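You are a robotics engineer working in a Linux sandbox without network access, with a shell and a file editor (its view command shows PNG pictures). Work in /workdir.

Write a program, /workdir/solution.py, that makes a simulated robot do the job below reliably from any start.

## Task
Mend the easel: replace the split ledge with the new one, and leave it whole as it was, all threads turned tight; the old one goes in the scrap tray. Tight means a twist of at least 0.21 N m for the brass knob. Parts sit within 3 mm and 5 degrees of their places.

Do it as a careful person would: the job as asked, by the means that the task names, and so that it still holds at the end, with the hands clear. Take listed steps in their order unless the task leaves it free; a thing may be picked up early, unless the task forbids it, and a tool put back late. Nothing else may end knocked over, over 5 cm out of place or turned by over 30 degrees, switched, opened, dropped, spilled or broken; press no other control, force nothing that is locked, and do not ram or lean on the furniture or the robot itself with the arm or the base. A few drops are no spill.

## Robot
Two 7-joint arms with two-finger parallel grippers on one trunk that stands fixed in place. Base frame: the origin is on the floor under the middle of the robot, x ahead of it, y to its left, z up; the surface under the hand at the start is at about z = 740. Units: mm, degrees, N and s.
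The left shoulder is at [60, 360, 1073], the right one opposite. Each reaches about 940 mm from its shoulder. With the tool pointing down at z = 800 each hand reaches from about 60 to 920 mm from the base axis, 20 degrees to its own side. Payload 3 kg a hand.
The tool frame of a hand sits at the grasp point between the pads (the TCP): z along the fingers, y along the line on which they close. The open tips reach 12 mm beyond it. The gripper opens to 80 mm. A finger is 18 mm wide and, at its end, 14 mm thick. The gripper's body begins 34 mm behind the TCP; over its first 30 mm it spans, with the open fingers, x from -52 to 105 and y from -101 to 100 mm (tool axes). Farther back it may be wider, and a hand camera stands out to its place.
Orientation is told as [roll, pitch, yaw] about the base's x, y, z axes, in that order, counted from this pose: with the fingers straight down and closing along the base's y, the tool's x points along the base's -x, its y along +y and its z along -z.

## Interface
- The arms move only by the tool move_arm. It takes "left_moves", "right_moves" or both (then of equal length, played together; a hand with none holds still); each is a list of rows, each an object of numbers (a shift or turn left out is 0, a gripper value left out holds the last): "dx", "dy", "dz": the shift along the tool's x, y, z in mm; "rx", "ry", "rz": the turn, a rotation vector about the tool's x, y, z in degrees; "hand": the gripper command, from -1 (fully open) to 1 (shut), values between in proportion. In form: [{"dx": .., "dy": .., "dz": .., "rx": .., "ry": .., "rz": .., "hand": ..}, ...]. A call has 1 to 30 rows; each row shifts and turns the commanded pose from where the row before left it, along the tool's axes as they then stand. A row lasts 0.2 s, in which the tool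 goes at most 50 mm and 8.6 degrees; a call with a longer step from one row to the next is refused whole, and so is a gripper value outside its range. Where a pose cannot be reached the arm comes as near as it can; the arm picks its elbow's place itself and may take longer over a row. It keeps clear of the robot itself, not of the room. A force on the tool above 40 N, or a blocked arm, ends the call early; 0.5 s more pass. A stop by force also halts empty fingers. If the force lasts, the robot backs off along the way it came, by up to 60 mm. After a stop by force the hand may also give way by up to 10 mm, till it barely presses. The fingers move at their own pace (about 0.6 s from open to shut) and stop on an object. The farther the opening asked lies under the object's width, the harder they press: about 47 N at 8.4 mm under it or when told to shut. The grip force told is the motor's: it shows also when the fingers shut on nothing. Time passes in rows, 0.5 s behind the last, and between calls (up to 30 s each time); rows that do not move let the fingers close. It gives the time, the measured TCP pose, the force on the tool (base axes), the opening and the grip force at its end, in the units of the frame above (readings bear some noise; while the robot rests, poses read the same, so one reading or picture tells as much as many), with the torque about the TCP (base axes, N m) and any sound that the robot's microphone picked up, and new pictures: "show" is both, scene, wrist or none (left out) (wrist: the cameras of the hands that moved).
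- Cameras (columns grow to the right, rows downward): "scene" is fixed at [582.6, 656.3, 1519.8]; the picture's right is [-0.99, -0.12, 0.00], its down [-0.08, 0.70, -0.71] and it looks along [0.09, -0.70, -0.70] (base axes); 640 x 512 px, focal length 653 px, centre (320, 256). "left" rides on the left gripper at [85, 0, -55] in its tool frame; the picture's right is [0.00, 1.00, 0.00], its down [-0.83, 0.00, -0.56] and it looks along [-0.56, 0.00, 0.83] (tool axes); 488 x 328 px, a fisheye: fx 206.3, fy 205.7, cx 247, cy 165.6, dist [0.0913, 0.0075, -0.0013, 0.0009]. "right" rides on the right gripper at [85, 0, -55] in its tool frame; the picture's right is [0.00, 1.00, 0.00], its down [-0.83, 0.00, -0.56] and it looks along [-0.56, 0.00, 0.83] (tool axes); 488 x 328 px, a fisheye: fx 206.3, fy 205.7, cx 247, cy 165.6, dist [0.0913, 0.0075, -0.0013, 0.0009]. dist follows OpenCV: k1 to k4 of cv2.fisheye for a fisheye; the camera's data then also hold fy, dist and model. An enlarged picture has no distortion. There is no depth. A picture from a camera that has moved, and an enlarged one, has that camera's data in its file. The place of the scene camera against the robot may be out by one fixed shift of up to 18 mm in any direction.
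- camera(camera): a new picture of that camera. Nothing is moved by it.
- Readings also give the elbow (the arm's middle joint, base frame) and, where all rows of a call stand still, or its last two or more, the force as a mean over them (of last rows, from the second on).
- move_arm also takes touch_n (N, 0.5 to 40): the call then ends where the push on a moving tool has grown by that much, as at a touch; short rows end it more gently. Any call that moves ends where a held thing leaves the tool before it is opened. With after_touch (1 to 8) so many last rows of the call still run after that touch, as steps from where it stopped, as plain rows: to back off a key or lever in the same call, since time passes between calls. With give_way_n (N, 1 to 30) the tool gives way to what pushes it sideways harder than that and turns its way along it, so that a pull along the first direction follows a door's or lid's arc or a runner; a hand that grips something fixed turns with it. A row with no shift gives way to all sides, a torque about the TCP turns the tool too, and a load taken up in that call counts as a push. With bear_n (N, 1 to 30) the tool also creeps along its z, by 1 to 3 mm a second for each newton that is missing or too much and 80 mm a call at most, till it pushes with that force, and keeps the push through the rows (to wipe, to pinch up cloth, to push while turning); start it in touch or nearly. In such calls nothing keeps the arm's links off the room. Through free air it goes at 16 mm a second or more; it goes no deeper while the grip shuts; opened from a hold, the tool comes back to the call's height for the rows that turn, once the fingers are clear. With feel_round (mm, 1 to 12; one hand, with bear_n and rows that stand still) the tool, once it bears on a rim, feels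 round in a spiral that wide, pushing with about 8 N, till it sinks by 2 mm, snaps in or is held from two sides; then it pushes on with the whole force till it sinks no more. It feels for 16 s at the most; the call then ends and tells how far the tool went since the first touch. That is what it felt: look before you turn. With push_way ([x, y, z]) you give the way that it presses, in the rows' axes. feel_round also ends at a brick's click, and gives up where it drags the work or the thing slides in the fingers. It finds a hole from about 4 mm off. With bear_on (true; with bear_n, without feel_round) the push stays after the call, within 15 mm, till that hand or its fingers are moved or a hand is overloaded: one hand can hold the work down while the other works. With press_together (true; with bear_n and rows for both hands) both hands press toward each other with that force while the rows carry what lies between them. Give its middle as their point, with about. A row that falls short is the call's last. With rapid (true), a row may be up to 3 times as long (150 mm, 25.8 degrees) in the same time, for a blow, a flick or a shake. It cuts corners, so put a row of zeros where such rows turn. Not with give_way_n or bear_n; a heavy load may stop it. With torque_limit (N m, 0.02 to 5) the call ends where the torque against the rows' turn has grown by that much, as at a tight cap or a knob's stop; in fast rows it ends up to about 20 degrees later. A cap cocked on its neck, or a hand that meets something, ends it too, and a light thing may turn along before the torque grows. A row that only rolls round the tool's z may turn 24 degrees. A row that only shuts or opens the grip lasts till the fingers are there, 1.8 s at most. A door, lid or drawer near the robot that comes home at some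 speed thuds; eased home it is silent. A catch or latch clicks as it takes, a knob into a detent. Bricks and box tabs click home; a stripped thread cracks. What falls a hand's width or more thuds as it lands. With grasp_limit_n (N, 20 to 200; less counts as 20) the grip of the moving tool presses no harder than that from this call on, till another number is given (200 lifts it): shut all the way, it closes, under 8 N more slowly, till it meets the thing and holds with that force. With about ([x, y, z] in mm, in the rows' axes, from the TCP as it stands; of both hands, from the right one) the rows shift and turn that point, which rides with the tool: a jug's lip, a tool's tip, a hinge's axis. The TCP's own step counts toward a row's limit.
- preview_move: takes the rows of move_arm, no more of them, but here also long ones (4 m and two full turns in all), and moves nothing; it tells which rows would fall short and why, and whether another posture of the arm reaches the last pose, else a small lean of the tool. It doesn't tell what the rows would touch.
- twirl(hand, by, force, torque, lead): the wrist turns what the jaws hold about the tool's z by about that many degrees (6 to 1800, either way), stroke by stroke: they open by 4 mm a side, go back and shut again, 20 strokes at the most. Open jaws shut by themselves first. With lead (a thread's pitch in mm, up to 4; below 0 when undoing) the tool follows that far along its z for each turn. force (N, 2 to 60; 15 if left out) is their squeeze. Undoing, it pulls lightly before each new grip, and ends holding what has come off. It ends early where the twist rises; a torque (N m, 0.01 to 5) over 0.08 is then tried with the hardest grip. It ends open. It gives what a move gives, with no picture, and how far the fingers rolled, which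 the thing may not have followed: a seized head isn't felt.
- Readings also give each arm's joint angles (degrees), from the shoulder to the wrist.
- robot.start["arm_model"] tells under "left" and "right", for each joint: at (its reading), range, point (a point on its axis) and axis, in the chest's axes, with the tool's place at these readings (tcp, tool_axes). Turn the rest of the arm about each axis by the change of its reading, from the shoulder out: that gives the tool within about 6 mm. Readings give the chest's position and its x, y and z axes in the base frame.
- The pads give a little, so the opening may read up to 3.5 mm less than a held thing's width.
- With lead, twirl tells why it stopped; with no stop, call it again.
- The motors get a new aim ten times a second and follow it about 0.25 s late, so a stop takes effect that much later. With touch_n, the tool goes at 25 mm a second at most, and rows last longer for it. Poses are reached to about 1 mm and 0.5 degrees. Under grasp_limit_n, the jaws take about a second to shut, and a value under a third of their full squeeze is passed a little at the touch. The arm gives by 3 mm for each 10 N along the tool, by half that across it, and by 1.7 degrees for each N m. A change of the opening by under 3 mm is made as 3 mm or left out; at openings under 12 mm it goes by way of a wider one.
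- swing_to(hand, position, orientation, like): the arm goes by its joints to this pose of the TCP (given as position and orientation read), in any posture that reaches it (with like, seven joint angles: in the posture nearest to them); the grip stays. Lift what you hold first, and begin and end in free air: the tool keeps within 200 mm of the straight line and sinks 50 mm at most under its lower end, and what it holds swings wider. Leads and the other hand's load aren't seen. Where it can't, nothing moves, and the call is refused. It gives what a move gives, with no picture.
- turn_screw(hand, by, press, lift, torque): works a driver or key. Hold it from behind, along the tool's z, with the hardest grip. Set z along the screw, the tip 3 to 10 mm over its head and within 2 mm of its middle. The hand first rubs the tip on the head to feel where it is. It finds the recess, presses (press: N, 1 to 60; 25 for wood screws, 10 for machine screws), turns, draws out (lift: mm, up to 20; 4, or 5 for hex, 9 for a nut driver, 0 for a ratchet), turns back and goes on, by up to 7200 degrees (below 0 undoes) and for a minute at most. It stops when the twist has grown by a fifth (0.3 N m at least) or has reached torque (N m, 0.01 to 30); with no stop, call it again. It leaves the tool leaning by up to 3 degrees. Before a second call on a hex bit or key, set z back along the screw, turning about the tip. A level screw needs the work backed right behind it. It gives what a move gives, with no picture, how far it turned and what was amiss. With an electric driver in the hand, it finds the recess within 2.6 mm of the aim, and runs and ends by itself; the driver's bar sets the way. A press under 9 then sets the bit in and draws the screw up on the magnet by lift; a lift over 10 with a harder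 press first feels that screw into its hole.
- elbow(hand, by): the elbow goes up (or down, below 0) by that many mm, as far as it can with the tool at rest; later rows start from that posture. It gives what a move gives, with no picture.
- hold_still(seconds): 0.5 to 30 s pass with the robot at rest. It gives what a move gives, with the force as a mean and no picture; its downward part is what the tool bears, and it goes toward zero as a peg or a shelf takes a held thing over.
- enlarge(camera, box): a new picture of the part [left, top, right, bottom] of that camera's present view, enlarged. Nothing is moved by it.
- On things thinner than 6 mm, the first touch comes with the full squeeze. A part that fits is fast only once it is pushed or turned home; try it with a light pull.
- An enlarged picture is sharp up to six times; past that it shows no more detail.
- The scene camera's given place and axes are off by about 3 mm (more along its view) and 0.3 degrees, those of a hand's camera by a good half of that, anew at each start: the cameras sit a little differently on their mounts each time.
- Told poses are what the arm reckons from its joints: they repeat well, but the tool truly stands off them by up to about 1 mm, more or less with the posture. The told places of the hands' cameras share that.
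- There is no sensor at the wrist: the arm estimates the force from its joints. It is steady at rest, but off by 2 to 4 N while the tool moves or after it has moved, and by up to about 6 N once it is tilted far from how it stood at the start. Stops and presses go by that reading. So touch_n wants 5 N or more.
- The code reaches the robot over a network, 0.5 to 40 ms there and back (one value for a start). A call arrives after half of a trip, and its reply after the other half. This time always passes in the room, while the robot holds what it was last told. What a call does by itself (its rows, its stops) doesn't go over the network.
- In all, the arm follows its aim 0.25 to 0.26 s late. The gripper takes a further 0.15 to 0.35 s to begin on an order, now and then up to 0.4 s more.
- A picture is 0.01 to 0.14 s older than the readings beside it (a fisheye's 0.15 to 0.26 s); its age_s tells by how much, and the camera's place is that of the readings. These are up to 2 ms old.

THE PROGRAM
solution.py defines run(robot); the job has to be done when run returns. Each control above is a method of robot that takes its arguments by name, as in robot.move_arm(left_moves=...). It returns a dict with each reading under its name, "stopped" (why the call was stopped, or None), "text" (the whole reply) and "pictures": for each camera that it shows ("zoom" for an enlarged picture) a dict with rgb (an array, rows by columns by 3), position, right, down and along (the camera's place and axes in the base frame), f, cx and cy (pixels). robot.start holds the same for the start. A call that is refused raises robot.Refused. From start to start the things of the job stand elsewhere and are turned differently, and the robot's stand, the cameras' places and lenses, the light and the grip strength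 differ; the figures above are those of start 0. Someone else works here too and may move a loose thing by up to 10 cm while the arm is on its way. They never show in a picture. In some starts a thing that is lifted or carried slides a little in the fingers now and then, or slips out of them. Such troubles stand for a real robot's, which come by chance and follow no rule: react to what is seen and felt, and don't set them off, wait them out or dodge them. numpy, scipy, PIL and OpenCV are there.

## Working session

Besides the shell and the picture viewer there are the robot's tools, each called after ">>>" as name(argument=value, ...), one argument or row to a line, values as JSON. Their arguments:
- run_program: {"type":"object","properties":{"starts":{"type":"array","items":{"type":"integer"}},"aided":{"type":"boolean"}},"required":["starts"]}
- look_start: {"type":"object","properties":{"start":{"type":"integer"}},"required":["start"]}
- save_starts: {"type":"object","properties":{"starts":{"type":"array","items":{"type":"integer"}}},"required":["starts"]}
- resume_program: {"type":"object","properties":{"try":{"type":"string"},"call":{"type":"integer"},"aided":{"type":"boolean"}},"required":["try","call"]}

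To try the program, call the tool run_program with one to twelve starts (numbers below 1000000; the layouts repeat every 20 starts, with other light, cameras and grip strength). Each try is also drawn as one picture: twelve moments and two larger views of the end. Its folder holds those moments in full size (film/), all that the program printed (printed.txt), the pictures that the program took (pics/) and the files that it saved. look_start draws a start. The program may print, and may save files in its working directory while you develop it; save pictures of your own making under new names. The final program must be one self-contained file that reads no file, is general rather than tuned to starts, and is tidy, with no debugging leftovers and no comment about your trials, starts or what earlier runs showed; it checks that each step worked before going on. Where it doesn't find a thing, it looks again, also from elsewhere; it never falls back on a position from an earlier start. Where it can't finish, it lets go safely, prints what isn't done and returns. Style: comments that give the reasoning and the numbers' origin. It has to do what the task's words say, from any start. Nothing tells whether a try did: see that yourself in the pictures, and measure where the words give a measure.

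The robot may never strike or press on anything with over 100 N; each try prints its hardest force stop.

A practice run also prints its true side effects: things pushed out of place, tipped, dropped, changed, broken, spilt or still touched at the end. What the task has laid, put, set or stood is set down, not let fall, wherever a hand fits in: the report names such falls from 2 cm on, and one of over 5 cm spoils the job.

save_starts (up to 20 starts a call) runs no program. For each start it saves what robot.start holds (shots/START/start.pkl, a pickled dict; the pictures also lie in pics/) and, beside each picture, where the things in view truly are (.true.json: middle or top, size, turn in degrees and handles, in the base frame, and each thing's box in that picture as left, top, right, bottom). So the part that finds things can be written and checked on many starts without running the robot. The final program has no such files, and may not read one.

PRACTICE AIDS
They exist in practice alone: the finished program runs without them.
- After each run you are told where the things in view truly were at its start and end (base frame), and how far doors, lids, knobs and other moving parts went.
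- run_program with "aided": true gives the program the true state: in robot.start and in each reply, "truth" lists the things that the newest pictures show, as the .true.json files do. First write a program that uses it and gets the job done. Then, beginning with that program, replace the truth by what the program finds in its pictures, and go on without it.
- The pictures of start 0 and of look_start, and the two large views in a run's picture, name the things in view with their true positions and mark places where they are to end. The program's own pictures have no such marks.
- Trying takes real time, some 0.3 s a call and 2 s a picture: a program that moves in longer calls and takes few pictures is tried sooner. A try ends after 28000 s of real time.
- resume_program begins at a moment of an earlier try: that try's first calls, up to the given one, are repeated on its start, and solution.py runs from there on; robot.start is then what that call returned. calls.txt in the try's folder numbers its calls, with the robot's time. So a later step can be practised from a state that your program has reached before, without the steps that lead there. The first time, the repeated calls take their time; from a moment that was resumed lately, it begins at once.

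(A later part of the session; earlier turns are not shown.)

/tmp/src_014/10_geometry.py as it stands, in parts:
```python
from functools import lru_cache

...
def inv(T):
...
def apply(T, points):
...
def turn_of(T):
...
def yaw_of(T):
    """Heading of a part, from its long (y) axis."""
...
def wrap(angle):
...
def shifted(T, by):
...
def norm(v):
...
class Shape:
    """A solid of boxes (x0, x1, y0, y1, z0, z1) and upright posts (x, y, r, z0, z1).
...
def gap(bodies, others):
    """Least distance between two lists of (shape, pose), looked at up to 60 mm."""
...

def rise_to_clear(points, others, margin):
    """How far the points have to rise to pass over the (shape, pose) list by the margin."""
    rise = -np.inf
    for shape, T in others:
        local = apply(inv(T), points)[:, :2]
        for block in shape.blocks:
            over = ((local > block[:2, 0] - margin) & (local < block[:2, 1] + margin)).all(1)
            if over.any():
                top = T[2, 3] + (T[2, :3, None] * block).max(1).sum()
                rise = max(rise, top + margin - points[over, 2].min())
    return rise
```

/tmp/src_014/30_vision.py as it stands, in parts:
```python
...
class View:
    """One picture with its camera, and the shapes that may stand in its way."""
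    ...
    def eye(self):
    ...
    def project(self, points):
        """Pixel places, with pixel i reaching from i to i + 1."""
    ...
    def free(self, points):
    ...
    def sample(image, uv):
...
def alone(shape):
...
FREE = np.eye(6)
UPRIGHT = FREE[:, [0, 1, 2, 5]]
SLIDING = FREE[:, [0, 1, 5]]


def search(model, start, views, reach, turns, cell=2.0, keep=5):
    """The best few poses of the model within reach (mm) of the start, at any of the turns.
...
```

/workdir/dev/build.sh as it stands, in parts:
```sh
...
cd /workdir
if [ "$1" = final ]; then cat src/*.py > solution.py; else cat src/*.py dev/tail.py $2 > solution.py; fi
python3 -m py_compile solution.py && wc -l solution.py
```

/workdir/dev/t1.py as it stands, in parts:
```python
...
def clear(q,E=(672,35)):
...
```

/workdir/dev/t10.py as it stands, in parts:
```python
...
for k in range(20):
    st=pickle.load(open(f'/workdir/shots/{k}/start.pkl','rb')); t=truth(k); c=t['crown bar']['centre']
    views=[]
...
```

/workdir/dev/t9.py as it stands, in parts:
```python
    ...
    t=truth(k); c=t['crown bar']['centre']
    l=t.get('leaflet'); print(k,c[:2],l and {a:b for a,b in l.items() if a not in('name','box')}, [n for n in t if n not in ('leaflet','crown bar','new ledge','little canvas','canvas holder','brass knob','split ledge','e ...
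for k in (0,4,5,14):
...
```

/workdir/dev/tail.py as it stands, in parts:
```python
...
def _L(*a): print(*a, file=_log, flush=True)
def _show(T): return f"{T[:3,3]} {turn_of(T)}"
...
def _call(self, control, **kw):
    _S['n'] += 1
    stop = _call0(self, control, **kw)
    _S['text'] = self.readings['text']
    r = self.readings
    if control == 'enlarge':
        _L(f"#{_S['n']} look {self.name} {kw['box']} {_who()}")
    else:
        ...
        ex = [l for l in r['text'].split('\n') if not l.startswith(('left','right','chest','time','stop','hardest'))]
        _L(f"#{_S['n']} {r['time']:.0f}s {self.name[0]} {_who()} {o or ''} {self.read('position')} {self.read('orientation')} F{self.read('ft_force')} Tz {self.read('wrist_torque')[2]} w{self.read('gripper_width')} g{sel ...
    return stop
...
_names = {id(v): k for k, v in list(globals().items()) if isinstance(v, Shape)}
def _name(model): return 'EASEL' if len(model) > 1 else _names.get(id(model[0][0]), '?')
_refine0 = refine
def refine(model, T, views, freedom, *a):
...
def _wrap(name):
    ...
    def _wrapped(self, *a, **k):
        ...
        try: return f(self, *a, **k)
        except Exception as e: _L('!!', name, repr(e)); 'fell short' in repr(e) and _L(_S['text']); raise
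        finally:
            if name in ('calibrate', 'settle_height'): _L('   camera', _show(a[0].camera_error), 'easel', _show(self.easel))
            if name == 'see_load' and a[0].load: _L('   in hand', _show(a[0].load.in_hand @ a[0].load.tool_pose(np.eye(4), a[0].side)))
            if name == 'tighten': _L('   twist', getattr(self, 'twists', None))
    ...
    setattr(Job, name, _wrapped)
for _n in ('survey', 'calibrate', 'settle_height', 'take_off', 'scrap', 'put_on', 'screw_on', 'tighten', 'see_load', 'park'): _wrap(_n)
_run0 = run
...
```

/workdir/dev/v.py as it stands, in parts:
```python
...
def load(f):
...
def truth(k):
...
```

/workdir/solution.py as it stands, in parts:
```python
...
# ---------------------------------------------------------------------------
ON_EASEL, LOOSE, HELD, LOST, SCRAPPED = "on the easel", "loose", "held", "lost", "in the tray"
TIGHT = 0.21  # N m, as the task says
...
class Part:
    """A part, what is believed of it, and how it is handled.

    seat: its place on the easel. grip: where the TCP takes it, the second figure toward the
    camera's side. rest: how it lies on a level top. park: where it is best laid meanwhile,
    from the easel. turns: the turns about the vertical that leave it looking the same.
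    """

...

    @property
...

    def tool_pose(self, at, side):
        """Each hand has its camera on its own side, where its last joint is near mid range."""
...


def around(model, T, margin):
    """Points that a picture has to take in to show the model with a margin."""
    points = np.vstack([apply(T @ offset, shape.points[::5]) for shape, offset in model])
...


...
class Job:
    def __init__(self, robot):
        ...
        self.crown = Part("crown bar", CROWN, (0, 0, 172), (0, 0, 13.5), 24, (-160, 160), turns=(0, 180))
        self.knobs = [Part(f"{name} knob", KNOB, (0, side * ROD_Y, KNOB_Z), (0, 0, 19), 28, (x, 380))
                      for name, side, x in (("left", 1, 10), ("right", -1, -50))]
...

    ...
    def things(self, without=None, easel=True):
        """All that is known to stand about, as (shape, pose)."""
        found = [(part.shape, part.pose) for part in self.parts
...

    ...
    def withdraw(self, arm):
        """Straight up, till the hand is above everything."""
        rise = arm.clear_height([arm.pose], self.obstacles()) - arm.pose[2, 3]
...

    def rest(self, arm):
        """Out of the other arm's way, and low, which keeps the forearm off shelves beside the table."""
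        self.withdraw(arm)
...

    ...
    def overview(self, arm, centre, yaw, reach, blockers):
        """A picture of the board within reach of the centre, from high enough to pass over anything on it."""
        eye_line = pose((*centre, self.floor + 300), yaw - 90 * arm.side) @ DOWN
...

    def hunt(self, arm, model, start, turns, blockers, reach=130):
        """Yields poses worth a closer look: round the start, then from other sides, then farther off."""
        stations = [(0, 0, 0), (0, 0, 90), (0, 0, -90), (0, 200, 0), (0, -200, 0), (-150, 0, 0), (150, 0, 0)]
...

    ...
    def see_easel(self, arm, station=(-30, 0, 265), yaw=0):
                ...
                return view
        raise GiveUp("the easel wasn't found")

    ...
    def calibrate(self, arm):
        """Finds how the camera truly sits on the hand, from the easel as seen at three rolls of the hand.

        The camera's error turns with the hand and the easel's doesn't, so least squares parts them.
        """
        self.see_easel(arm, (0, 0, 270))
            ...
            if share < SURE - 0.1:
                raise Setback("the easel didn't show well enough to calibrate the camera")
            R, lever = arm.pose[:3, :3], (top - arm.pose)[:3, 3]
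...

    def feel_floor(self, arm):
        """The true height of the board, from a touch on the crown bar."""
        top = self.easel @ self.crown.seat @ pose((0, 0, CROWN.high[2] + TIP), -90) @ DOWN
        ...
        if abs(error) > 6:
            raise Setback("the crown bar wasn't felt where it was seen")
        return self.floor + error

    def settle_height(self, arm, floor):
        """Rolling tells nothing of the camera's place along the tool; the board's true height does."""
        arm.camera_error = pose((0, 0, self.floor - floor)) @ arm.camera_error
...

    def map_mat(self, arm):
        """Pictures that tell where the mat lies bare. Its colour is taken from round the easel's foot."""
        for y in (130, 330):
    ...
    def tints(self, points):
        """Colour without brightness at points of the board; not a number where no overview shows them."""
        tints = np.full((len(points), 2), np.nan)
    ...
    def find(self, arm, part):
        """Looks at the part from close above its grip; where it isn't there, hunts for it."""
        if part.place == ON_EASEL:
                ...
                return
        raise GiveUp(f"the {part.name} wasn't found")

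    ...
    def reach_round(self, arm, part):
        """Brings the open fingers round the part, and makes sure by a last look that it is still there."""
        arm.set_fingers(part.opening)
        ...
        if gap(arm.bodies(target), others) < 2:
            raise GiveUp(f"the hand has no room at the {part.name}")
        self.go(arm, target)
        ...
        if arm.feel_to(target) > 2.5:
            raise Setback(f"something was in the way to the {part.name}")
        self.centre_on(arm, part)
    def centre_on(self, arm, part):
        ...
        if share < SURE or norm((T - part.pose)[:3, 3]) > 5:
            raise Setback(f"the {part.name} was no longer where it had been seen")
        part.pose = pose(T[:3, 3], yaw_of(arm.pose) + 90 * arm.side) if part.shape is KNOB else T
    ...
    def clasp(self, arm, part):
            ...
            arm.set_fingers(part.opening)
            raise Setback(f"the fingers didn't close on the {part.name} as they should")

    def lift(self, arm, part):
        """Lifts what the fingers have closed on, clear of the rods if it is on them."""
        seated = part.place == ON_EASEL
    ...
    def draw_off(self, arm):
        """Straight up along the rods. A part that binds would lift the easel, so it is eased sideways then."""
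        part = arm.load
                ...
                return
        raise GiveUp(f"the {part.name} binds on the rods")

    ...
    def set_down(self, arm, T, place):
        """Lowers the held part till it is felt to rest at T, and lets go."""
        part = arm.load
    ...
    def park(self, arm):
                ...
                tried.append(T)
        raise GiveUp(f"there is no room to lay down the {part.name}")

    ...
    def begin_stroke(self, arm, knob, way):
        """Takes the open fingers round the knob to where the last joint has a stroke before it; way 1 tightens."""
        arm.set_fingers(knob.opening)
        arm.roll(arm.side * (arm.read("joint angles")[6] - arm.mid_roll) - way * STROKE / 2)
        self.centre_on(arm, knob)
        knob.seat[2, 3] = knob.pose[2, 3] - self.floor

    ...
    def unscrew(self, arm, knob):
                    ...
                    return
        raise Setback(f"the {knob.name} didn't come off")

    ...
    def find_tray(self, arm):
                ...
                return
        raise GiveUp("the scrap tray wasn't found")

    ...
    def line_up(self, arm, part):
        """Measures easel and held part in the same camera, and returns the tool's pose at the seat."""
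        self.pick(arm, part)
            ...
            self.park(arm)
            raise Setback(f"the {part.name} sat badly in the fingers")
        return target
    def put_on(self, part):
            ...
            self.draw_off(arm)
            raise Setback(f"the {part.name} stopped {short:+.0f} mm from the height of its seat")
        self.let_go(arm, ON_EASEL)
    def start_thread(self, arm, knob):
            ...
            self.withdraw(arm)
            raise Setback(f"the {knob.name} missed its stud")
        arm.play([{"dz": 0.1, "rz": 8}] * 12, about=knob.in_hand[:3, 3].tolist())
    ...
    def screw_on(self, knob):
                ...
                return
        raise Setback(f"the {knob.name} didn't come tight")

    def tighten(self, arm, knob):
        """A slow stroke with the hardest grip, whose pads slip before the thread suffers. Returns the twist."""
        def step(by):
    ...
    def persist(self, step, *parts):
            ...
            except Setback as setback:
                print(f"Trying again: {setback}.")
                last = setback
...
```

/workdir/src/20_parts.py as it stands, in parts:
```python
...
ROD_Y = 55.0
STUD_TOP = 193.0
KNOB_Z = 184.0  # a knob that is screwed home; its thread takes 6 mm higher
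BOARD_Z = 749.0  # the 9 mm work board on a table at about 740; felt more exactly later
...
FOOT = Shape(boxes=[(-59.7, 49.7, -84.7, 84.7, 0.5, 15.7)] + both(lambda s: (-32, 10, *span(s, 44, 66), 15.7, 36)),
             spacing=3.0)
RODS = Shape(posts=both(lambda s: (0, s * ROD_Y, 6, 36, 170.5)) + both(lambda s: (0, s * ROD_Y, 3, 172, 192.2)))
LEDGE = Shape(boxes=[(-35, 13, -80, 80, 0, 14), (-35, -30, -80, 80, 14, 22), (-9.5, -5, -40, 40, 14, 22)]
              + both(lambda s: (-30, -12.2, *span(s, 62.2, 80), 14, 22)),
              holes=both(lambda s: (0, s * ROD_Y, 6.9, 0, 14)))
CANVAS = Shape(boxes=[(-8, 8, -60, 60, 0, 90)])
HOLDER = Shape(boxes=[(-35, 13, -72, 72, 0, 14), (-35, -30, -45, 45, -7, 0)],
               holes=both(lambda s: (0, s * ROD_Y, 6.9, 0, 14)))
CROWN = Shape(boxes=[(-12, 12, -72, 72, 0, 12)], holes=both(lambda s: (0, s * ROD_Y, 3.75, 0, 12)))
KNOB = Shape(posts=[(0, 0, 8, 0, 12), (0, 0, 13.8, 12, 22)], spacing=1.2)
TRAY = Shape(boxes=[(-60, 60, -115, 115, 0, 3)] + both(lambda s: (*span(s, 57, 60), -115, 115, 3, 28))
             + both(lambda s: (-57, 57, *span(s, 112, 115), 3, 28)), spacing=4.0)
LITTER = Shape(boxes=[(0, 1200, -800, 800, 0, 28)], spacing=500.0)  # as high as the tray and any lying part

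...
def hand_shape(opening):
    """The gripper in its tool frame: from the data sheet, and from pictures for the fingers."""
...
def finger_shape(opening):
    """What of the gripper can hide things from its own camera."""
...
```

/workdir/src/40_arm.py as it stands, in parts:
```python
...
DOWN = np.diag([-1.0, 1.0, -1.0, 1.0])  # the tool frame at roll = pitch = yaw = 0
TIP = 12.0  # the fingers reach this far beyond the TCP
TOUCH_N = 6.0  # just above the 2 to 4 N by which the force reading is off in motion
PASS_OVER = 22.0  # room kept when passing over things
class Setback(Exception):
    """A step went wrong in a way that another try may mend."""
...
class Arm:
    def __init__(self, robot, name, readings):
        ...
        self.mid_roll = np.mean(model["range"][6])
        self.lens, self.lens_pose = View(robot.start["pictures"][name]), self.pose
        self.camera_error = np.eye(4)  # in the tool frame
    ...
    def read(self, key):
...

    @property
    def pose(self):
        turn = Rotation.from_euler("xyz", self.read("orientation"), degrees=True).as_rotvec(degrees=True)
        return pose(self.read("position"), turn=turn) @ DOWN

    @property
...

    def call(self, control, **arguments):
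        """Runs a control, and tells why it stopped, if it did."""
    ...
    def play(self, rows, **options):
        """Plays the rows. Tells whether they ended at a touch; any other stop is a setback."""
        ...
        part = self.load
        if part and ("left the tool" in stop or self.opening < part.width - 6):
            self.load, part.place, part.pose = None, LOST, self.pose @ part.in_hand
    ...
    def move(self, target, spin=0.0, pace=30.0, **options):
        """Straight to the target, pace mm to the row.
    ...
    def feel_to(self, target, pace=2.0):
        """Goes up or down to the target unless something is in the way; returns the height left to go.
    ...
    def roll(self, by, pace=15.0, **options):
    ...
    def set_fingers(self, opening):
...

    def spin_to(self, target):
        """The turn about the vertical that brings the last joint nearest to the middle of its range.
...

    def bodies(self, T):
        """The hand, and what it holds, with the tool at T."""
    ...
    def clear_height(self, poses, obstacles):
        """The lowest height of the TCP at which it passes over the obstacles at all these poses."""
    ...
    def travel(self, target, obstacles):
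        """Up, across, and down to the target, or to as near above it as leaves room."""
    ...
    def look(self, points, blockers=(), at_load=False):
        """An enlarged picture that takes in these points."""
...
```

```bash
cd /workdir; python3 - <<'EOF'
def sub(f,a,b):
    s=open(f).read(); assert s.count(a)==1,(f,a,s.count(a)); open(f,'w').write(s.replace(a,b))
def between(f,a,b,new):
    s=open(f).read(); i=s.index(a); j=s.index(b,i) if b else len(s); open(f,'w').write(s[:i]+new+s[j:])
G='src/10_geometry.py';P='src/20_parts.py';A='src/40_arm.py'
between(G,"def rise_to_clear",None,'''def rise_to_clear(points, others, margin):
    """How far the points have to rise to pass over the (shape, pose) list by the margin."""
    rise = -np.inf
    for shape, T in others:
        local, up = apply(inv(T), points), np.where(np.abs(T[2, :3]) < 1e-9, 1e-9, T[2, :3])
        for block in shape.blocks:
            t0, t1 = (block[:, 0] - margin - local) / up, (block[:, 1] + margin - local) / up
            enter, leave = np.minimum(t0, t1).max(1), np.maximum(t0, t1).min(1)
            rise = max(rise, leave[enter < leave].max(initial=-np.inf))
    return rise


''')
sub(P,"LITTER = ","LEAFLET = Shape(boxes=[(0, 1, -210, 210, 0, 297)], spacing=8.0)  # A3; it leans back by 30 degrees\nLITTER = ")
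sub(A,"self.opening < part.width - 6","self.opening < part.grip.width - 6")
between(A,"    def spin_to(self, target):","    def bodies",'''    def roll_at(self, target):
        """How far from the middle of its range the last joint would stand at the target.

        With the tool down, that joint follows the hand's yaw less its bearing from the shoulder.
        """
        def twist(T):
            away = T[:2, 3] - self.shoulder
            return yaw_of(T) - np.degrees(np.arctan2(away[1], away[0]))
        return wrap(self.roll_now + self.side * (twist(target) - twist(self.pose)))

    def spin_to(self, target):
        """The turn about the vertical that takes the hand to the target within the last joint's range."""
        short = wrap(yaw_of(target) - yaw_of(self.pose))
        return short + 360 * round((self.side * (self.roll_at(target) - self.roll_now) - short) / 360)

    def within_reach(self, xy):
        """The nearest place where the arm is neither folded up nor stretched, nor on the other's side."""
        away = np.array([max(xy[0], 280), self.side * max(self.side * xy[1], -120)]) - self.shoulder
        return self.shoulder + away * np.clip(norm(away), 295, 790) / norm(away)

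    def suits(self, T):
        """Near the ends of the last joint's 164 degrees to either side, the tool strays from its aim."""
        return abs(self.roll_at(T)) < 148

''')
sub(A,'''    def call(self''','''    @property
    def roll_now(self):
        return self.read("joint angles")[6] - self.mid_roll

    def call(self''')
EOF
cat > src/50_job.py <<'EOF'
# ---------------------------------------------------------------------------
# The job.
# ---------------------------------------------------------------------------
ON_EASEL, LOOSE, HELD, LOST = "on the easel", "loose", "held", "lost"
TIGHT = 0.21  # N m, as the task says
SURE = 0.5  # share of a part's outline that lies on edges in a true match from close by
FAIR = 0.3  # the same for the easel, many of whose edges are wood on wood
LIKELY = 0.2  # a match from afar that is worth a closer look
TRIES = 6
STROKE = 180.0  # of the wrist at a knob, well within the last joint's range
LIGHT_GRIP = 22.5  # 4.5 mm under a knob's width across its flats: about half the full squeeze


class GiveUp(Exception):
    pass


class Grip:
    """A way to hold a part: the tool's pose in its frame, and the width that the fingers close on."""

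    def __init__(self, at, yaw, width, room=18):
        self.pose, self.width, self.opening = pose(at, yaw) @ DOWN, width, width + room
        self.failures = 0

    def hand(self, at):
        return hand_shape(self.opening), at @ self.pose


def grips_across(x, ys, z, width, side=1):
    """Each hand starts with its camera on its own side, where its last joint is near mid range."""
    return [Grip((x, side * y, z), side * yaw, width) for y in ys for yaw in (-90, 90)]


def ledge_grips(side):
    """By front lip and rib; where the hand has no room for that, lengthwise by an end block."""
    ends = [Grip((-17, y, 27), yaw, 18, room=12) for y in (-71, 71) for yaw in (0, 180)]
    return grips_across(-20, (8, -28, 28), 27, 30, side) + ends


class Part:
    """A part, what is believed of it, and how it is handled.

    seat: its place on the easel. grips: the first is for work at the easel. park: where it is
    best laid meanwhile, from the easel. rest: how it lies on a level top. sweep: the turn about
    the vertical after which its outline is the same.
    """

    def __init__(self, name, shape, seat, grips, park=(-120, 200), rest=np.eye(4), sweep=360):
        self.name, self.shape, self.seat, self.grips = name, shape, pose(seat), grips
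        self.park, self.rest, self.turns = park, rest, np.arange(-sweep / 2, sweep / 2, 4)
        self.model = alone(shape)
        self.place, self.pose, self.grip, self.in_hand = ON_EASEL, None, grips[0], None

    def freedom(self, wanted):
        """A knob's turn doesn't show, and it is too stubby to show a small lean."""
        return SHIFTING if self.shape is KNOB else wanted


def around(model, T, margin):
    """Points that a picture has to take in to show the model with a margin."""
    points = np.vstack([apply(T @ offset, shape.points[::5]) for shape, offset in model])
    return np.vstack([points + step for step in margin * np.vstack([np.eye(3)[:2], -np.eye(3)[:2]])])


def upright(T):
    return pose(T[:3, 3], yaw_of(T))


def best(fits):
    return max(fits, key=lambda fit: fit[1])


class Job:
    def __init__(self, robot):
        readings = dict(robot.start)
        self.left, self.right = Arm(robot, "left", readings), Arm(robot, "right", readings)
        # Ledges and canvas are held 8 mm off their middle: only so does the hand, with its
        # box on one side, go down between the rods.
        self.old = Part("split ledge", LEDGE, (0, 0, 36), ledge_grips(-1))
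        self.new = Part("new ledge", LEDGE, (0, 0, 36), ledge_grips(1))
        self.new.place = LOST
        self.canvas = Part("canvas", CANVAS, (-19.5, 0, 50), grips_across(0, (8, -20, 40, -45), 83, 16),
                           (-160, 0), sweep=180)
        # Its 7 mm lip, 43 mm from the back edge, makes the holder lean on a table.
        self.holder = Part("canvas holder", HOLDER, (0, 0, 140), grips_across(-11, (0, -35, 35), 17, 48),
                           (-130, 330), pose((0, 0, 2.1), turn=(0, 9.5, 0)))
        self.crown = Part("crown bar", CROWN, (0, 0, 172), grips_across(0, (0, -40, 40), 13.5, 24),
                          (-160, 160), sweep=180)
        self.knobs = [Part(f"{name} knob", KNOB, (0, side * ROD_Y, KNOB_Z),
                           [Grip((0, 0, 19), yaw, 28) for yaw in range(-90, 270, 45)], (x, 380), sweep=1)
                      for name, side, x in (("left", 1, 10), ("right", -1, -50))]
        self.parts = [self.old, self.new, self.canvas, self.holder, self.crown, *self.knobs]
        self.easel = self.home = self.tray = self.leaflet = None
        self.overviews, self.mat_tint, self.bad_spots = [], None, []

    # ----- what is known -----

    @property
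    def floor(self):
        return BOARD_Z if self.easel is None else self.easel[2, 3]

    def assembly(self, without=None):
        seated = [(part.shape, part.seat) for part in self.parts if part.place == ON_EASEL and part is not without]
        return [(FOOT, np.eye(4)), (RODS, np.eye(4))] + seated

    def things(self, without=None, easel=True):
        """All that is known to stand about, as (shape, pose)."""
        found = [(part.shape, part.pose) for part in self.parts if part.place == LOOSE and part is not without]
        found += [(shape, T) for shape, T in ((TRAY, self.tray), (LEAFLET, self.leaflet)) if T is not None]
        if easel and self.easel is not None:
            found += [(shape, self.easel @ seat) for shape, seat in self.assembly(without)]
        return found

    def obstacles(self):
        # Anything may have been shifted meanwhile, so the board counts as covered with low parts.
        return self.things() + [(LITTER, pose((0, 0, self.floor)))]

    def go(self, arm, target):
        arm.travel(target, self.obstacles())

    def withdraw(self, arm):
        """Straight up, till the hand is above everything."""
        rise = arm.clear_height([arm.pose], self.obstacles()) - arm.pose[2, 3]
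        if rise > 2:
            arm.rise(rise, pace=20)

    def rest(self, arm):
        """Out of the other arm's way, and low, which keeps the forearm off shelves beside the table."""
        self.withdraw(arm)
        self.go(arm, self.home @ pose((-100, 300 * arm.side, 140), -90 * arm.side) @ DOWN)

    # ----- finding things -----

    def overview(self, arm, centre, yaw, reach, blockers):
        """A picture of the board within reach of the centre, from high enough to pass over anything on it."""
        self.go(arm, pose((*arm.within_reach(centre), self.floor + 300), yaw - 90 * arm.side) @ DOWN)
        corners = [(centre[0] + x, centre[1] + y, self.floor) for x in (-reach, reach) for y in (-reach, reach)]
        return arm.look(corners, blockers)

    def hunt(self, arm, model, start, turns, blockers, freedom=SLIDING, reach=130):
        """Yields poses worth a closer look: round the start, then from other sides, then farther off."""
        for x, y, yaw in (0, 0, 0), (0, 0, 90), (0, 0, -90), (0, 200, 0), (0, -200, 0), (-150, 0, 0), (150, 0, 0):
            centre = shifted(start, (x, y, 0))
            view = self.overview(arm, centre[:2, 3], yaw, reach + 70, blockers)
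            fits = [refine(model, T, [view], SLIDING, (5, 3, 2)) for T in search(model, centre, [view], reach, turns)]
            fits = [refine(model, T, [view], freedom, (3, 2, 1.5)) for T, _ in fits]
            for T, share in sorted(fits, key=lambda fit: -fit[1])[:2]:
                if share > LIKELY:
                    yield T

    def examine(self, arm, model, guess, freedom, blockers, margin=12):
        """Fits the model near the guess in a new picture; returns pose, share and picture."""
        view = arm.look(around(model, guess, margin), blockers)
        T, share = refine(model, guess, [view], freedom)
        if share < SURE + 0.15:
            near = search(model, guess, [view], margin + 4, np.arange(-8, 9, 2), cell=1.0, keep=2)
            T, share = best([(T, share)] + [refine(model, G, [view], freedom) for G in near])
        if freedom[2].any():
            # A fit can catch on neighbouring edges a little nearer or farther.
            ray = apply(T, model[-1][1][:3, 3]) - view.eye
            others = [shifted(T, step * ray / norm(ray)) for step in (-3, 3)]
            T, share = best([(T, share)] + [refine(model, G, [view], freedom, (1.3, 0.9, 0.9)) for G in others])
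        return T, share, view

    def see_easel(self, arm, station=(-30, 0, 265)):
        """Finds the easel afresh, which is light and may have shifted, with the TCP at the station."""
        def guesses():
            yield self.easel
            if arm.load:  # it would hide too much
                self.park(arm)
            yield from self.hunt(arm, self.assembly(), self.easel, np.arange(-40, 41, 4), self.things(easel=False))
        for guess in guesses():
            self.go(arm, guess @ pose(station, -90 * arm.side) @ DOWN)
            freedom = SLIDING if arm.calibrated else UPRIGHT
            T, share, view = self.examine(arm, self.assembly(), guess, freedom, self.things(easel=False))
            if share > FAIR:
                self.easel = T
                return view
        raise GiveUp("the easel wasn't found")

    def survey(self):
        """Finds the easel roughly, gets the right arm out of the way, calibrates the left camera and looks round."""
        arm = self.left
        model, start = self.assembly(), pose((600, 10, BOARD_Z))  # the middle of where both arms reach
        views = [arm.lens, self.right.lens]
        for station in (600, 160), (480, 160), (720, 160), None:
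            guesses = search(model, start, views, 220, np.arange(-40, 41, 5), cell=3)
            self.home, share = best(refine(model, T, views, SLIDING, (6, 4, 3)) for T in guesses)
            if share > LIKELY or station is None:
                break
            views = [self.overview(arm, station, 0, 300, ())]
        self.easel = self.home
        self.right.rise(min(1020 - self.right.pose[2, 3], 0))
        self.rest(self.right)
        self.calibrate(arm)
        self.settle_height(arm, self.feel_floor(arm))
        self.home = self.easel
        self.find_leaflet(arm)
        self.map_mat(arm)
        self.new.pose = shifted(self.home, (30, 190, 0))  # the search begins on the left arm's part of the board
        self.find(arm, self.new)

    def calibrate(self, arm):
        """Finds how the camera truly sits on the hand, from the easel as seen at three rolls of the hand.

        The camera's error turns with the hand and the easel's doesn't, so least squares parts them.
        """
        self.see_easel(arm, (0, 0, 270))
        top = self.easel @ pose((0, 0, 170))
        rows, seen = [], []
        for yaw in 0, 90, -90:
            self.go(arm, self.easel @ pose((0, 0, 270), yaw - 90 * arm.side) @ DOWN)
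            T, share, _ = self.examine(arm, self.assembly(), self.easel, FREE, self.things(easel=False))
            if share < FAIR:
                raise Setback("the easel didn't show well enough to calibrate the camera")
            R, lever = arm.pose[:3, :3], (top - arm.pose)[:3, 3]
            swing = np.radians(np.cross(R.T, lever).T)
            rows.append(np.hstack([np.eye(6), -np.block([[R, swing], [0 * R, R]])]))
            seen.append([*(apply(T, (0, 0, 170)) - top[:3, 3]), *turn_of(T @ inv(top))])
        weight = np.tile([1 / 0.2] * 3 + [1 / 0.15] * 3, len(rows))  # a fit is good to 0.2 mm and 0.15 degrees
        prior = np.diag([0.01] * 6 + [1 / 2] * 3 + [1 / 0.2] * 3)  # the camera to 2 mm and 0.2 degrees
        error = np.linalg.lstsq(np.vstack([np.vstack(rows) * weight[:, None], prior]),
                                np.r_[np.ravel(seen) * weight, np.zeros(12)], rcond=None)[0]
        arm.camera_error = pose(error[6:9], turn=error[9:]) @ arm.camera_error
        self.easel = pose(self.easel[:3, 3] + error[:3], yaw_of(self.easel) + error[5])

    def feel_floor(self, arm):
        """The true height of the board, from a touch on the crown bar."""
        top = self.easel @ self.crown.seat @ pose((0, 0, CROWN.high[2] + TIP), -90) @ DOWN
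        arm.set_fingers(4)
        self.go(arm, top)
        arm.move(shifted(top, (0, 0, 10)))
        arm.feel_to(shifted(top, (0, 0, -9)))
        error = arm.pose[2, 3] - top[2, 3]
        self.withdraw(arm)
        arm.set_fingers(80)
        if abs(error) > 7:
            raise Setback("the crown bar wasn't felt where it was seen")
        return self.floor + error

    def settle_height(self, arm, floor):
        """Rolling tells nothing of the camera's place along the tool; the board's true height does."""
        arm.camera_error = pose((0, 0, self.floor - floor)) @ arm.camera_error
        self.easel = shifted(self.easel, (0, 0, floor - self.floor))
        arm.calibrated = True

    def find_leaflet(self, arm):
        """The leaflet stands behind the board, where the hand could meet it."""
        model, views = [(LEAFLET, pose(turn=(0, 30, 0)))], [arm.lens, self.right.lens]
        starts = [shifted(self.home, (230, y, 0)) for y in range(-200, 201, 100)]
        for station in 0, 200, None:
            guesses = [T for start in starts
                       for T in search(model, start, views, 70, np.arange(-30, 31, 2), cell=5, keep=2)]
            T, share = best(refine(model, T, views, SLIDING, (20, 14, 10, 7, 5, 5)) for T in guesses)
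            if share > SURE - 0.05:
                self.leaflet = T @ model[0][1]
            if self.leaflet is not None or station is None:
                return
            self.go(arm, self.home @ pose((-120, station, 400)) @ DOWN)
            views = [arm.look(around(model, starts[2], 150), self.things())]

    def map_mat(self, arm):
        """Pictures that tell where the mat lies bare. Its colour is taken from round the easel's foot."""
        self.overviews = [self.overview(arm, apply(self.home, (-80, y, 0))[:2], 0, 220, self.things())
                          for y in (130, 330)]
        ring = np.array([(x, y, 0) for x in range(-100, 90, 5) for y in range(-100, 115, 5)
                         if max(abs(x + 5) - 55, abs(y) - 85) > 15])
        self.mat_tint = np.nanmedian(self.tints(apply(self.home, ring)), axis=0)

    def tints(self, points):
        """Colour without brightness at points of the board; not a number where no overview shows them."""
        tints = np.full((len(points), 2), np.nan)
        for view in self.overviews:
            seen = view.free(points)
            r, g, b = np.log(view.sample(cv2.blur(view.rgb, (3, 3)), view.project(points)) + 20.0).T
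            tints[seen] = np.c_[r - g, g - b][seen]
        return tints

    def find_tray(self, arm):
        start = shifted(self.home, (-100, -220, 0))  # the search begins on the right arm's part of the board
        self.tray = None
        for guess in self.hunt(arm, alone(TRAY), start, np.arange(-90, 90, 4), self.things()):
            T, share, _ = self.examine(arm, alone(TRAY), guess, SLIDING, self.things())
            if share > SURE - 0.1:
                self.tray = T
                return
        raise GiveUp("the scrap tray wasn't found")

    def is_seated(self, arm, part):
        """Whether the part shows within the task's 3 mm and 5 degrees of its place, from either of two sides."""
        part.place = ON_EASEL
        for x in -30, 30:
            view = self.see_easel(arm, (x, 0, 265))
            view.blockers += [(shape, self.easel @ seat, 1.0) for shape, seat in self.assembly(part)[1:]
                              if shape is RODS or seat[2, 3] > part.seat[2, 3]]
            T, share = refine(part.model, self.easel @ part.seat, [view], SLIDING)
            error = inv(self.easel @ part.seat) @ T
            if share > FAIR and norm(error[:3, 3]) < 3 and abs(yaw_of(error)) < 5:
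                return True
        part.place = LOST
        return False

    def find(self, arm, part):
        """Looks at the part from close above its grip; where it isn't there, hunts for it."""
        if part.place == LOST and norm((part.pose - self.easel @ part.seat)[:2, 3]) < 10:
            self.is_seated(arm, part)  # it may have slid back down the rods
        if part.place == ON_EASEL:
            part.grip = part.grips[0]
            self.see_easel(arm, (*(part.seat @ part.grip.pose)[:2, 3], 255))
            part.pose = self.easel @ part.seat
            return
        others, freedom = self.things(part), part.freedom(FREE)

        def guesses():
            if part.place == LOOSE:
                yield part.pose
            part.place = LOST
            lying = pose((*part.pose[:2, 3], self.floor), yaw_of(part.pose)) @ part.rest
            yield from self.hunt(arm, part.model, lying, part.turns, others, freedom)
        for guess in guesses():
            self.go(arm, shifted(upright(guess) @ self.choose_grip(arm, part, guess).pose, (0, 0, 70)))
            T, share, _ = self.examine(arm, part.model, guess, freedom, others)
            if share > SURE:
                part.place, part.pose, part.grip = LOOSE, T, self.choose_grip(arm, part, T)
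                return
        raise GiveUp(f"the {part.name} wasn't found")

    def see_load(self, arm):
        """Measures how the part sits in the fingers, where it may have slid; tells whether it could."""
        part, H = arm.load, arm.pose
        view = arm.look(around(part.model, H @ part.in_hand, 6), at_load=True)
        T, share = refine(part.model, H @ part.in_hand, [view], part.freedom(FREE))
        if share < SURE + 0.15:
            slides = [pose((x, 0, z), turn=(0, tip, 0)) for x in (-6, 0, 6) for z in (-4, 0, 5) for tip in (-6, 0, 6)]
            T, share = best(refine(part.model, H @ slide @ part.in_hand, [view], FREE) for slide in slides)
        if share > SURE:
            part.in_hand = inv(H) @ T
        return share > SURE

    # ----- taking and laying down -----

    def choose_grip(self, arm, part, at):
        """The first grip that suits the wrist, leaves the hand 8 mm and hasn't failed; else the next best."""
        def merit(grip):
            hand = grip.hand(at)
            return min(gap([hand], self.things(part)), 8) - 3 * grip.failures - (0 if arm.suits(hand[1]) else 9)
        return max(part.grips, key=merit)

    def reach_round(self, arm, part):
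        """Brings the open fingers round the part, and makes sure by a last look that it is still there."""
        self.find(arm, part)
        grip = part.grip
        target = part.pose @ grip.pose
        if gap([grip.hand(part.pose)], self.things(part)) < 1.5:
            raise GiveUp(f"the hand has no room at the {part.name}")
        arm.set_fingers(grip.opening)
        grip.failures += 1
        self.go(arm, target)
        if arm.feel_to(shifted(target, (0, 0, 8)), pace=5) > 4 or arm.feel_to(target) > 2.5:
            raise Setback(f"something was in the way to the {part.name}")
        grip.failures -= 1
        self.see_between_fingers(arm, part)
        target = part.pose @ part.grip.pose
        if norm((target - arm.pose)[:3, 3]) > 0.7:
            arm.move(target, pace=2, touch_n=TOUCH_N)

    def see_between_fingers(self, arm, part):
        T, share, _ = self.examine(arm, part.model, part.pose, part.freedom(UPRIGHT), self.things(part), 6)
        if share < SURE or norm((T - part.pose)[:3, 3]) > 7:
            raise Setback(f"the {part.name} was no longer where it had been seen")
        part.pose = T
        if part.shape is KNOB:  # on a round thing, any grip is the first
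            part.pose, part.grip = pose(T[:3, 3], yaw_of(arm.pose) + 90), part.grips[0]

    def clasp(self, arm, part):
        arm.set_fingers(0)
        if not -4.5 < arm.opening - part.grip.width < 2:
            raise Setback(f"the fingers didn't close on the {part.name} as they should")

    def lift(self, arm, part):
        """Lifts what the fingers have closed on, clear of the rods if it is on them."""
        seated = part.place == ON_EASEL
        part.in_hand = inv(arm.pose) @ part.pose
        part.in_hand[1, 3] -= (part.in_hand @ part.grip.pose)[1, 3]  # the fingers centre it
        arm.load, part.place = part, HELD
        if seated:
            self.draw_off(arm)
        self.withdraw(arm)

    def draw_off(self, arm):
        """Straight up along the rods. A part that binds would lift the easel, so it is eased sideways then."""
        part = arm.load
        bottom = apply(arm.pose @ part.in_hand, part.shape.points)[:, 2].min()
        target = shifted(arm.pose, (0, 0, max(self.floor + STUD_TOP + 6 - bottom, 1)))
        for ease in (0, 0), (1, 0), (-1, 0), (0, 1), (0, -1):
            if arm.feel_to(shifted(target, (*ease, 0)), pace=5) < 3:
                return
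        raise GiveUp(f"the {part.name} binds on the rods")

    def pick(self, arm, part):
        if arm.load is not part:
            self.reach_round(arm, part)
            self.clasp(arm, part)
            self.lift(arm, part)

    def free_spots(self, arm, part):
        """Bare pieces of mat where the hand fits, now and at the later steps; those near the part's own first."""
        others = self.things(part)
        later = [ledge.grips[0].hand(self.easel @ ledge.seat) for ledge in (self.old, self.new)]
        later += [other.grip.hand(other.pose) for other in self.parts if other.place == LOOSE]
        low, high = part.shape.low - 6, part.shape.high + 6
        patch = np.array([(x, y, 0) for x in np.linspace(low[0], high[0], 5) for y in np.linspace(low[1], high[1], 9)])
        spots = [(x, y, yaw) for x in range(-220, 110, 10) for y in range(-100, 420, 10) for yaw in (0, -90, 90)]
        for x, y, yaw in sorted(spots, key=lambda spot: norm(np.subtract(spot[:2], part.park)) + abs(spot[2])):
            spot = self.home @ pose((x, y, 0), yaw)
            T = spot @ part.rest
            hands = [part.grip.hand(T), part.grips[0].hand(T)]
            if (all(arm.suits(H) and np.allclose(arm.within_reach(H[:2, 3]), H[:2, 3]) for _, H in hands)
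                    and all(norm((T - bad)[:2, 3]) > 50 for bad in self.bad_spots)
                    and np.mean(norm(self.tints(apply(spot, patch)) - self.mat_tint) < 0.15) > 0.95
                    and gap([(part.shape, T)], others + later) > 15 and gap(hands, others) > 10):
                yield T

    def set_down(self, arm, T):
        """Lowers the held part till it is felt to rest at T, and lets go."""
        part = arm.load
        self.go(arm, T @ inv(part.in_hand))
        self.see_load(arm)
        target = T @ inv(part.in_hand)
        if arm.feel_to(shifted(target, (0, 0, 8)), pace=5) < 3:
            arm.feel_to(shifted(target, (0, 0, -14)))
        if arm.pose[2, 3] - target[2, 3] > 6:
            raise Setback(f"the {part.name} met something on its way down")
        self.let_go(arm, LOOSE)

    def let_go(self, arm, place):
        part = arm.load
        arm.load, part.place, part.pose = None, place, arm.pose @ part.in_hand
        for grip in part.grips:
            grip.failures = 0
        arm.set_fingers(part.grip.opening)
        self.withdraw(arm)

    def park(self, arm):
        part = arm.load
        spot = next(self.free_spots(arm, part), None)
        if spot is None:
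            raise GiveUp(f"there is no room to lay down the {part.name}")
        try:
            self.set_down(arm, spot)
        except Setback:
            if arm.load:
                self.bad_spots.append(spot)
            raise

    # ----- the knobs -----

    def begin_stroke(self, arm, knob, way):
        """Takes the open fingers round the knob to where the last joint has a stroke before it; way 1 tightens.

        The hand follows the knob's height but keeps its axis: an error in centring it anew would
        walk the light easel on by twice that error at each stroke.
        """
        arm.set_fingers(knob.grip.opening)
        arm.roll(arm.roll_now - way * STROKE / 2)
        self.see_between_fingers(arm, knob)
        knob.seat[2, 3] = knob.pose[2, 3] - self.floor
        x, y, z = (inv(arm.pose) @ knob.pose @ knob.grip.pose)[:3, 3]
        pull = max(1 - 2 / max(np.hypot(x, y), 1e-6), 0)  # only what is over 2 mm
        arm.play([{"dx": pull * x, "dy": pull * y, "dz": z}, {}])

    def comes_off(self, arm, idle):
        """A light pull. A knob that its thread holds stays put, or else brings the easel's 5 N along."""
        start = arm.pose
        arm.play([{"dz": -2.5}, {}, {}])
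        if arm.pose[2, 3] - start[2, 3] < 1.2:
            arm.play([{"dz": 2.5}])
            return False
        arm.rise(4, pace=2)
        if idle - arm.read("ft_force")[2] < 2.5:
            return True
        arm.feel_to(start)
        return False

    def unscrew(self, arm, knob):
        self.reach_round(arm, knob)
        for stroke in range(24):  # twice what its six turns take
            self.begin_stroke(arm, knob, -1)
            in_hand, idle, turn = inv(arm.pose) @ knob.pose, arm.read("ft_force")[2], STROKE
            if stroke % 4 == 0 and knob.seat[2, 3] < KNOB_Z + 1.5:
                # It takes the hardest grip to break it loose, and a push to keep the easel from turning.
                self.clasp(arm, knob)
                arm.play([{"dz": 2}] + [{"rz": -6}] * 8 + [{"dz": -2}])
                turn -= 48
            arm.set_fingers(LIGHT_GRIP)  # which slips harmlessly at the thread's end
            arm.roll(-turn)
            if knob.seat[2, 3] > KNOB_Z + 4.5 or stroke > 11:
                self.clasp(arm, knob)
                if self.comes_off(arm, idle):
                    knob.pose, knob.seat[2, 3] = arm.pose @ in_hand, KNOB_Z
                    self.lift(arm, knob)
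                    return
        raise Setback(f"the {knob.name} didn't come off")

    def start_thread(self, arm, knob):
        target = self.line_up(arm, knob)
        arm.move(shifted(target, (0, 0, 14)), pace=5)
        arm.feel_to(shifted(target, (0, 0, 1)), pace=1.5)
        # Its thread takes about 6 mm above the seat; 9 mm above, it stands on the stud's tip.
        if not 3.5 < arm.pose[2, 3] - target[2, 3] < 7.7:
            raise Setback(f"the {knob.name} missed its stud")
        arm.play([{"dz": 0.1, "rz": 8}] * 8, about=knob.in_hand[:3, 3].tolist())
        arm.load, knob.place, knob.pose = None, ON_EASEL, arm.pose @ knob.in_hand
        arm.set_fingers(knob.grip.opening)
        arm.move(knob.pose @ knob.grip.pose, pace=2)

    def tighten(self, arm, knob):
        """A slow stroke with the hardest grip, whose pads slip before the thread suffers. Returns the twist."""
        def step(by, push=0.0):
            arm.play([{"rz": by, "dz": push}, {}, {}])
            return arm.read("wrist_torque")[2]
        idle = np.mean([step(2) for _ in range(6)])
        self.clasp(arm, knob)
        arm.play([{"dz": 1.5}])  # the push keeps the easel from turning
        twists = []
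        while len(twists) < 24 and (len(twists) < 12 or np.mean(twists[-8:]) < TIGHT + 0.03):
            twists.append(step(7) - idle)
        arm.play([{"dz": -1.5}])
        self.twists = np.array(twists)
        # The pads ride over the head's twelve corners, and the knob keeps the twist of the peaks.
        return np.percentile(twists[-12:], 75)

    # ----- the steps -----

    def take_off(self, part):
        arm = self.left
        if part.place == LOST:
            self.find(arm, part)
        if part.place == ON_EASEL and part.shape is KNOB:
            self.unscrew(arm, part)
        if part.place != LOOSE:
            self.pick(arm, part)
            self.park(arm)

    def scrap(self, part):
        arm = self.right

        def in_tray():
            if part.place != LOOSE or self.tray is None:
                return False
            points = apply(inv(self.tray) @ part.pose, part.shape.points)
            return (np.abs(points[:, :2]) < TRAY.high[:2]).all() and points[:, 2].min() < 10
        if not arm.calibrated:
            self.rest(self.left)
            floor = self.floor
            self.calibrate(arm)
            self.settle_height(arm, floor)
        if part.place == LOST:
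            self.find(arm, part)
        if not in_tray():
            self.pick(arm, part)
            self.find_tray(arm)
            self.set_down(arm, self.tray @ pose((15, 0, 4)))  # the ledge and the open fingers in its middle
            self.find(arm, part)
        if not in_tray():
            raise Setback(f"the {part.name} didn't end in the tray")
        self.rest(arm)

    def line_up(self, arm, part):
        """Measures easel and held part in the same camera, and returns the tool's pose at the seat."""
        self.pick(arm, part)
        if part.grip is not part.grips[0]:
            self.park(arm)
            self.pick(arm, part)
        height = STUD_TOP + PASS_OVER + part.grip.pose[2, 3] - part.shape.low[2]
        # Beside the rods, so that the part doesn't hide them.
        view = self.see_easel(arm, (0, part.seat[1, 3], height) if part.shape is KNOB else (-90, 0, height))
        if arm.load is None:
            raise Setback("the easel had shifted")
        # The parts have play on the rods, so the last word on where to aim comes from the rods alone.
        view.blockers += [(shape, self.easel @ seat, 1.0) for shape, seat in self.assembly()[2:]]
        T, share = refine(alone(RODS), self.easel, [view], SLIDING, (1.3, 0.9, 0.7))
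        if share > FAIR and norm((T - self.easel)[:3, 3]) < 1.5:
            self.easel = T
        measured = self.see_load(arm)
        target = self.easel @ part.seat @ inv(part.in_hand)
        if not measured or not arm.suits(target) or gap([(hand_shape(part.grip.opening), target)], self.things()) < 1.5:
            self.park(arm)
            raise Setback(f"the {part.name} sat badly in the fingers")
        return target

    def put_on(self, part):
        arm = self.left
        if part.place == LOST:
            self.find(arm, part)
        if part.place != ON_EASEL:
            target = self.line_up(arm, part)
            self.go(arm, target)
            if part is self.canvas:
                # Near the groove's back it carries the holder, whose weight lies far back, without tipping it.
                target = shifted(target, self.easel[:3, 0] * 1.0)
                levels = [(12, 5)]
            else:
                # Slowly where it first meets the studs and the rods.
                levels = [(STUD_TOP + 5 - part.seat[2, 3], 5), (166 - part.seat[2, 3], 2), (6, 5)]
            for height, pace in levels:
                if height > 0 and arm.feel_to(shifted(target, (0, 0, height)), pace) > 2:
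                    break
            arm.feel_to(shifted(target, (0, 0, -5)))
            short = arm.pose[2, 3] - target[2, 3]
            if abs(short) > 2.5:
                self.draw_off(arm)
                raise Setback(f"the {part.name} stopped {short:+.0f} mm from the height of its seat")
            self.let_go(arm, ON_EASEL)
        if not self.is_seated(arm, part):
            raise Setback(f"the {part.name} didn't show in its place")

    def screw_on(self, knob):
        arm = self.left
        if knob.place == LOST:
            self.find(arm, knob)
        if knob.place == ON_EASEL:
            self.reach_round(arm, knob)
        else:
            self.start_thread(arm, knob)
        for stroke in range(20):
            self.begin_stroke(arm, knob, 1)
            height = knob.seat[2, 3] - KNOB_Z
            if height > 0.7 and stroke < 13:
                arm.set_fingers(LIGHT_GRIP)
                arm.roll(STROKE)
            elif height > 2:
                self.unscrew(arm, knob)
                raise Setback(f"the {knob.name} didn't run down its thread")
            elif self.tighten(arm, knob) > TIGHT + 0.02:
                arm.set_fingers(knob.grip.opening)
                self.withdraw(arm)
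                return
        raise Setback(f"the {knob.name} didn't come tight")

    def back_off(self):
        for arm in self.left, self.right:
            if arm.load is None and arm.read("grip_force") > 5:
                arm.set_fingers(min(arm.opening + 18, 80))
            self.withdraw(arm)

    def persist(self, step, *parts):
        for tries_left in reversed(range(TRIES)):
            try:
                return step(*parts)
            except Setback as setback:
                if not tries_left:
                    raise
                print(f"Trying again: {setback}.")
                self.back_off()

    def stand_down(self):
        """Lays down what is held, and takes the hands clear."""
        for arm in self.left, self.right:
            with suppress(Setback, GiveUp):
                self.back_off()
                if arm.load:
                    self.persist(self.park, arm)

    def do(self):
        steps = [("find the things", self.survey)]
        steps += [(f"take off the {part.name}", self.take_off, part)
                  for part in (*self.knobs, self.crown, self.holder, self.canvas)]
        steps += [("lay the split ledge in the scrap tray", self.scrap, self.old)]
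        steps += [(f"put on the {part.name}", self.put_on, part)
                  for part in (self.new, self.canvas, self.holder, self.crown)]
        steps += [(f"screw the {knob.name} tight", self.screw_on, knob) for knob in self.knobs]
        steps += [("take the hand clear", self.rest, self.left)]
        for done, (_, *step) in enumerate(steps):
            try:
                self.persist(*step)
            except (Setback, GiveUp) as reason:
                self.stand_down()
                print(f"Stopped, as {reason}. Not done: {'; '.join(name for name, *_ in steps[done:])}.")
                return
        print("The easel is mended, and the split ledge lies in the scrap tray.")


def run(robot):
    Job(robot).do()
EOF
python3 - <<'EOF'
def sub(f,a,b):
    s=open(f).read(); assert s.count(a)==1,(f,a,s.count(a)); open(f,'w').write(s.replace(a,b))
sub('src/10_geometry.py',"from functools","from contextlib import suppress\nfrom functools")
sub('src/30_vision.py',"SLIDING = FREE[:, [0, 1, 5]]\n","SLIDING = FREE[:, [0, 1, 5]]\nSHIFTING = FREE[:, [0, 1, 2]]\n")
sub('src/40_arm.py','self.lens, self.lens_pose = View(robot.start["pictures"][name]), self.pose','self.lens_pose = self.pose\n        self.lens = View(robot.start["pictures"][name], [(finger_shape(self.opening), self.pose, 1.5)])')
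T='dev/tail.py'
sub(T,"_show(a[0].load.in_hand @ a[0].load.tool_pose(np.eye(4), a[0].side))","_show(a[0].load.in_hand @ a[0].load.grip.pose)")
sub(T,"'see_load', 'park')","'see_load', 'park', 'is_seated', 'find_leaflet')")
sub(T,"'fell short' in repr(e) and _L(_S['text'])","'fell short' in repr(e) and _L([l for l in _S['text'].split(chr(10)) if 'reach' in l or 'angles' in l])")
sub(T,"def _name(model): return 'EASEL' if len(model) > 1","def _name(model): return 'EASEL' if len(model) > 1")
EOF
dev/build.sh dev
cd dev; cat > t11.py <<'EOF'
from v import *
import pickle
for f in ('40_arm','50_job'): exec(compile(open(f'/workdir/src/{f}.py').read(),f,'exec'))
class R: pass
for k in range(20):
    r=R(); r.start=pickle.load(open(f'/workdir/shots/{k}/start.pkl','rb')); t=truth(k); c=t['crown bar']['centre']
    j=Job(r); model=j.assembly(); views=[j.left.lens,j.right.lens]
    g=search(model,pose((600,10,749)),views,220,np.arange(-40,41,5),cell=3); T,s=best(refine(model,T,views,SLIDING,(6,4,3)) for T in g)
    j.home=j.easel=pose((c[0],c[1],749)); j.find_leaflet(j.left)
    n=t['new ledge']; P=pose((*n['centre'][:2],749),n['yaw']+90)@pose((11,0,0))
    for p in j.parts[2:]+[j.old]: p.place=LOST
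    g=j.choose_grip(j.left,j.new,P)
    print(k,T[:2,3]-c[:2],round(s,2),j.leaflet[:2,3]-c[:2],j.new.grips.index(g),round(j.left.roll_at(P@j.new.grips[0].pose)),round(gap([j.new.grips[0].hand(P)],j.things())))
EOF
python3 t11.py
```

```text
1362 solution.py
0 [0.4  0.66] 0.25 [233.39   7.31] 1 -156 39
1 [-3.15  6.56] 0.32 [ 195.68 -109.64] 0 51 16
2 [0.79 1.67] 0.47 [199.04 -74.49] 0 23 60
3 [-1.32  1.71] 0.34 [198.93 -35.48] 0 -61 60
4 [-1.67  2.21] 0.39 [215.52 122.67] 1 -164 51
5 [-1.16  0.74] 0.51 [220.44 -56.88] 0 108 58
6 [-1.29 -0.96] 0.58 [226.43 -45.29] 1 -164 51
7 [1.39 1.41] 0.39 [211.07  46.27] 1 -166 60
8 [0.09 0.02] 0.47 [174.17  64.17] 0 -112 23
9 [-1.67  3.87] 0.41 [234.64 -42.7 ] 0 9 60
10 [ 0.83 -0.62] 0.54 [208.59 -31.59] 0 -21 60
11 [0.7  0.51] 0.29 [179.75 -57.31] 0 78 21
12 [-0.58 -1.48] 0.4 [237.46  21.55] 0 -98 60
13 [0.58 1.1 ] 0.34 [202.8  -77.67] 0 97 60
14 [ 3.54 -0.68] 0.38 [222.5  -72.53] 0 143 20
15 [0.19 0.1 ] 0.54 [240.8   33.22] 0 23 31
16 [-0.26 -0.94] 0.51 [201.85 122.61] 1 152 37
17 [-1.25  3.09] 0.47 [197.73 -55.24] 0 120 40
18 [ 1.9 -0.7] 0.5 [238.87  47.08] 0 43 41
19 [0.68 4.76] 0.44 [203.87 -60.71] 0 30 50
```

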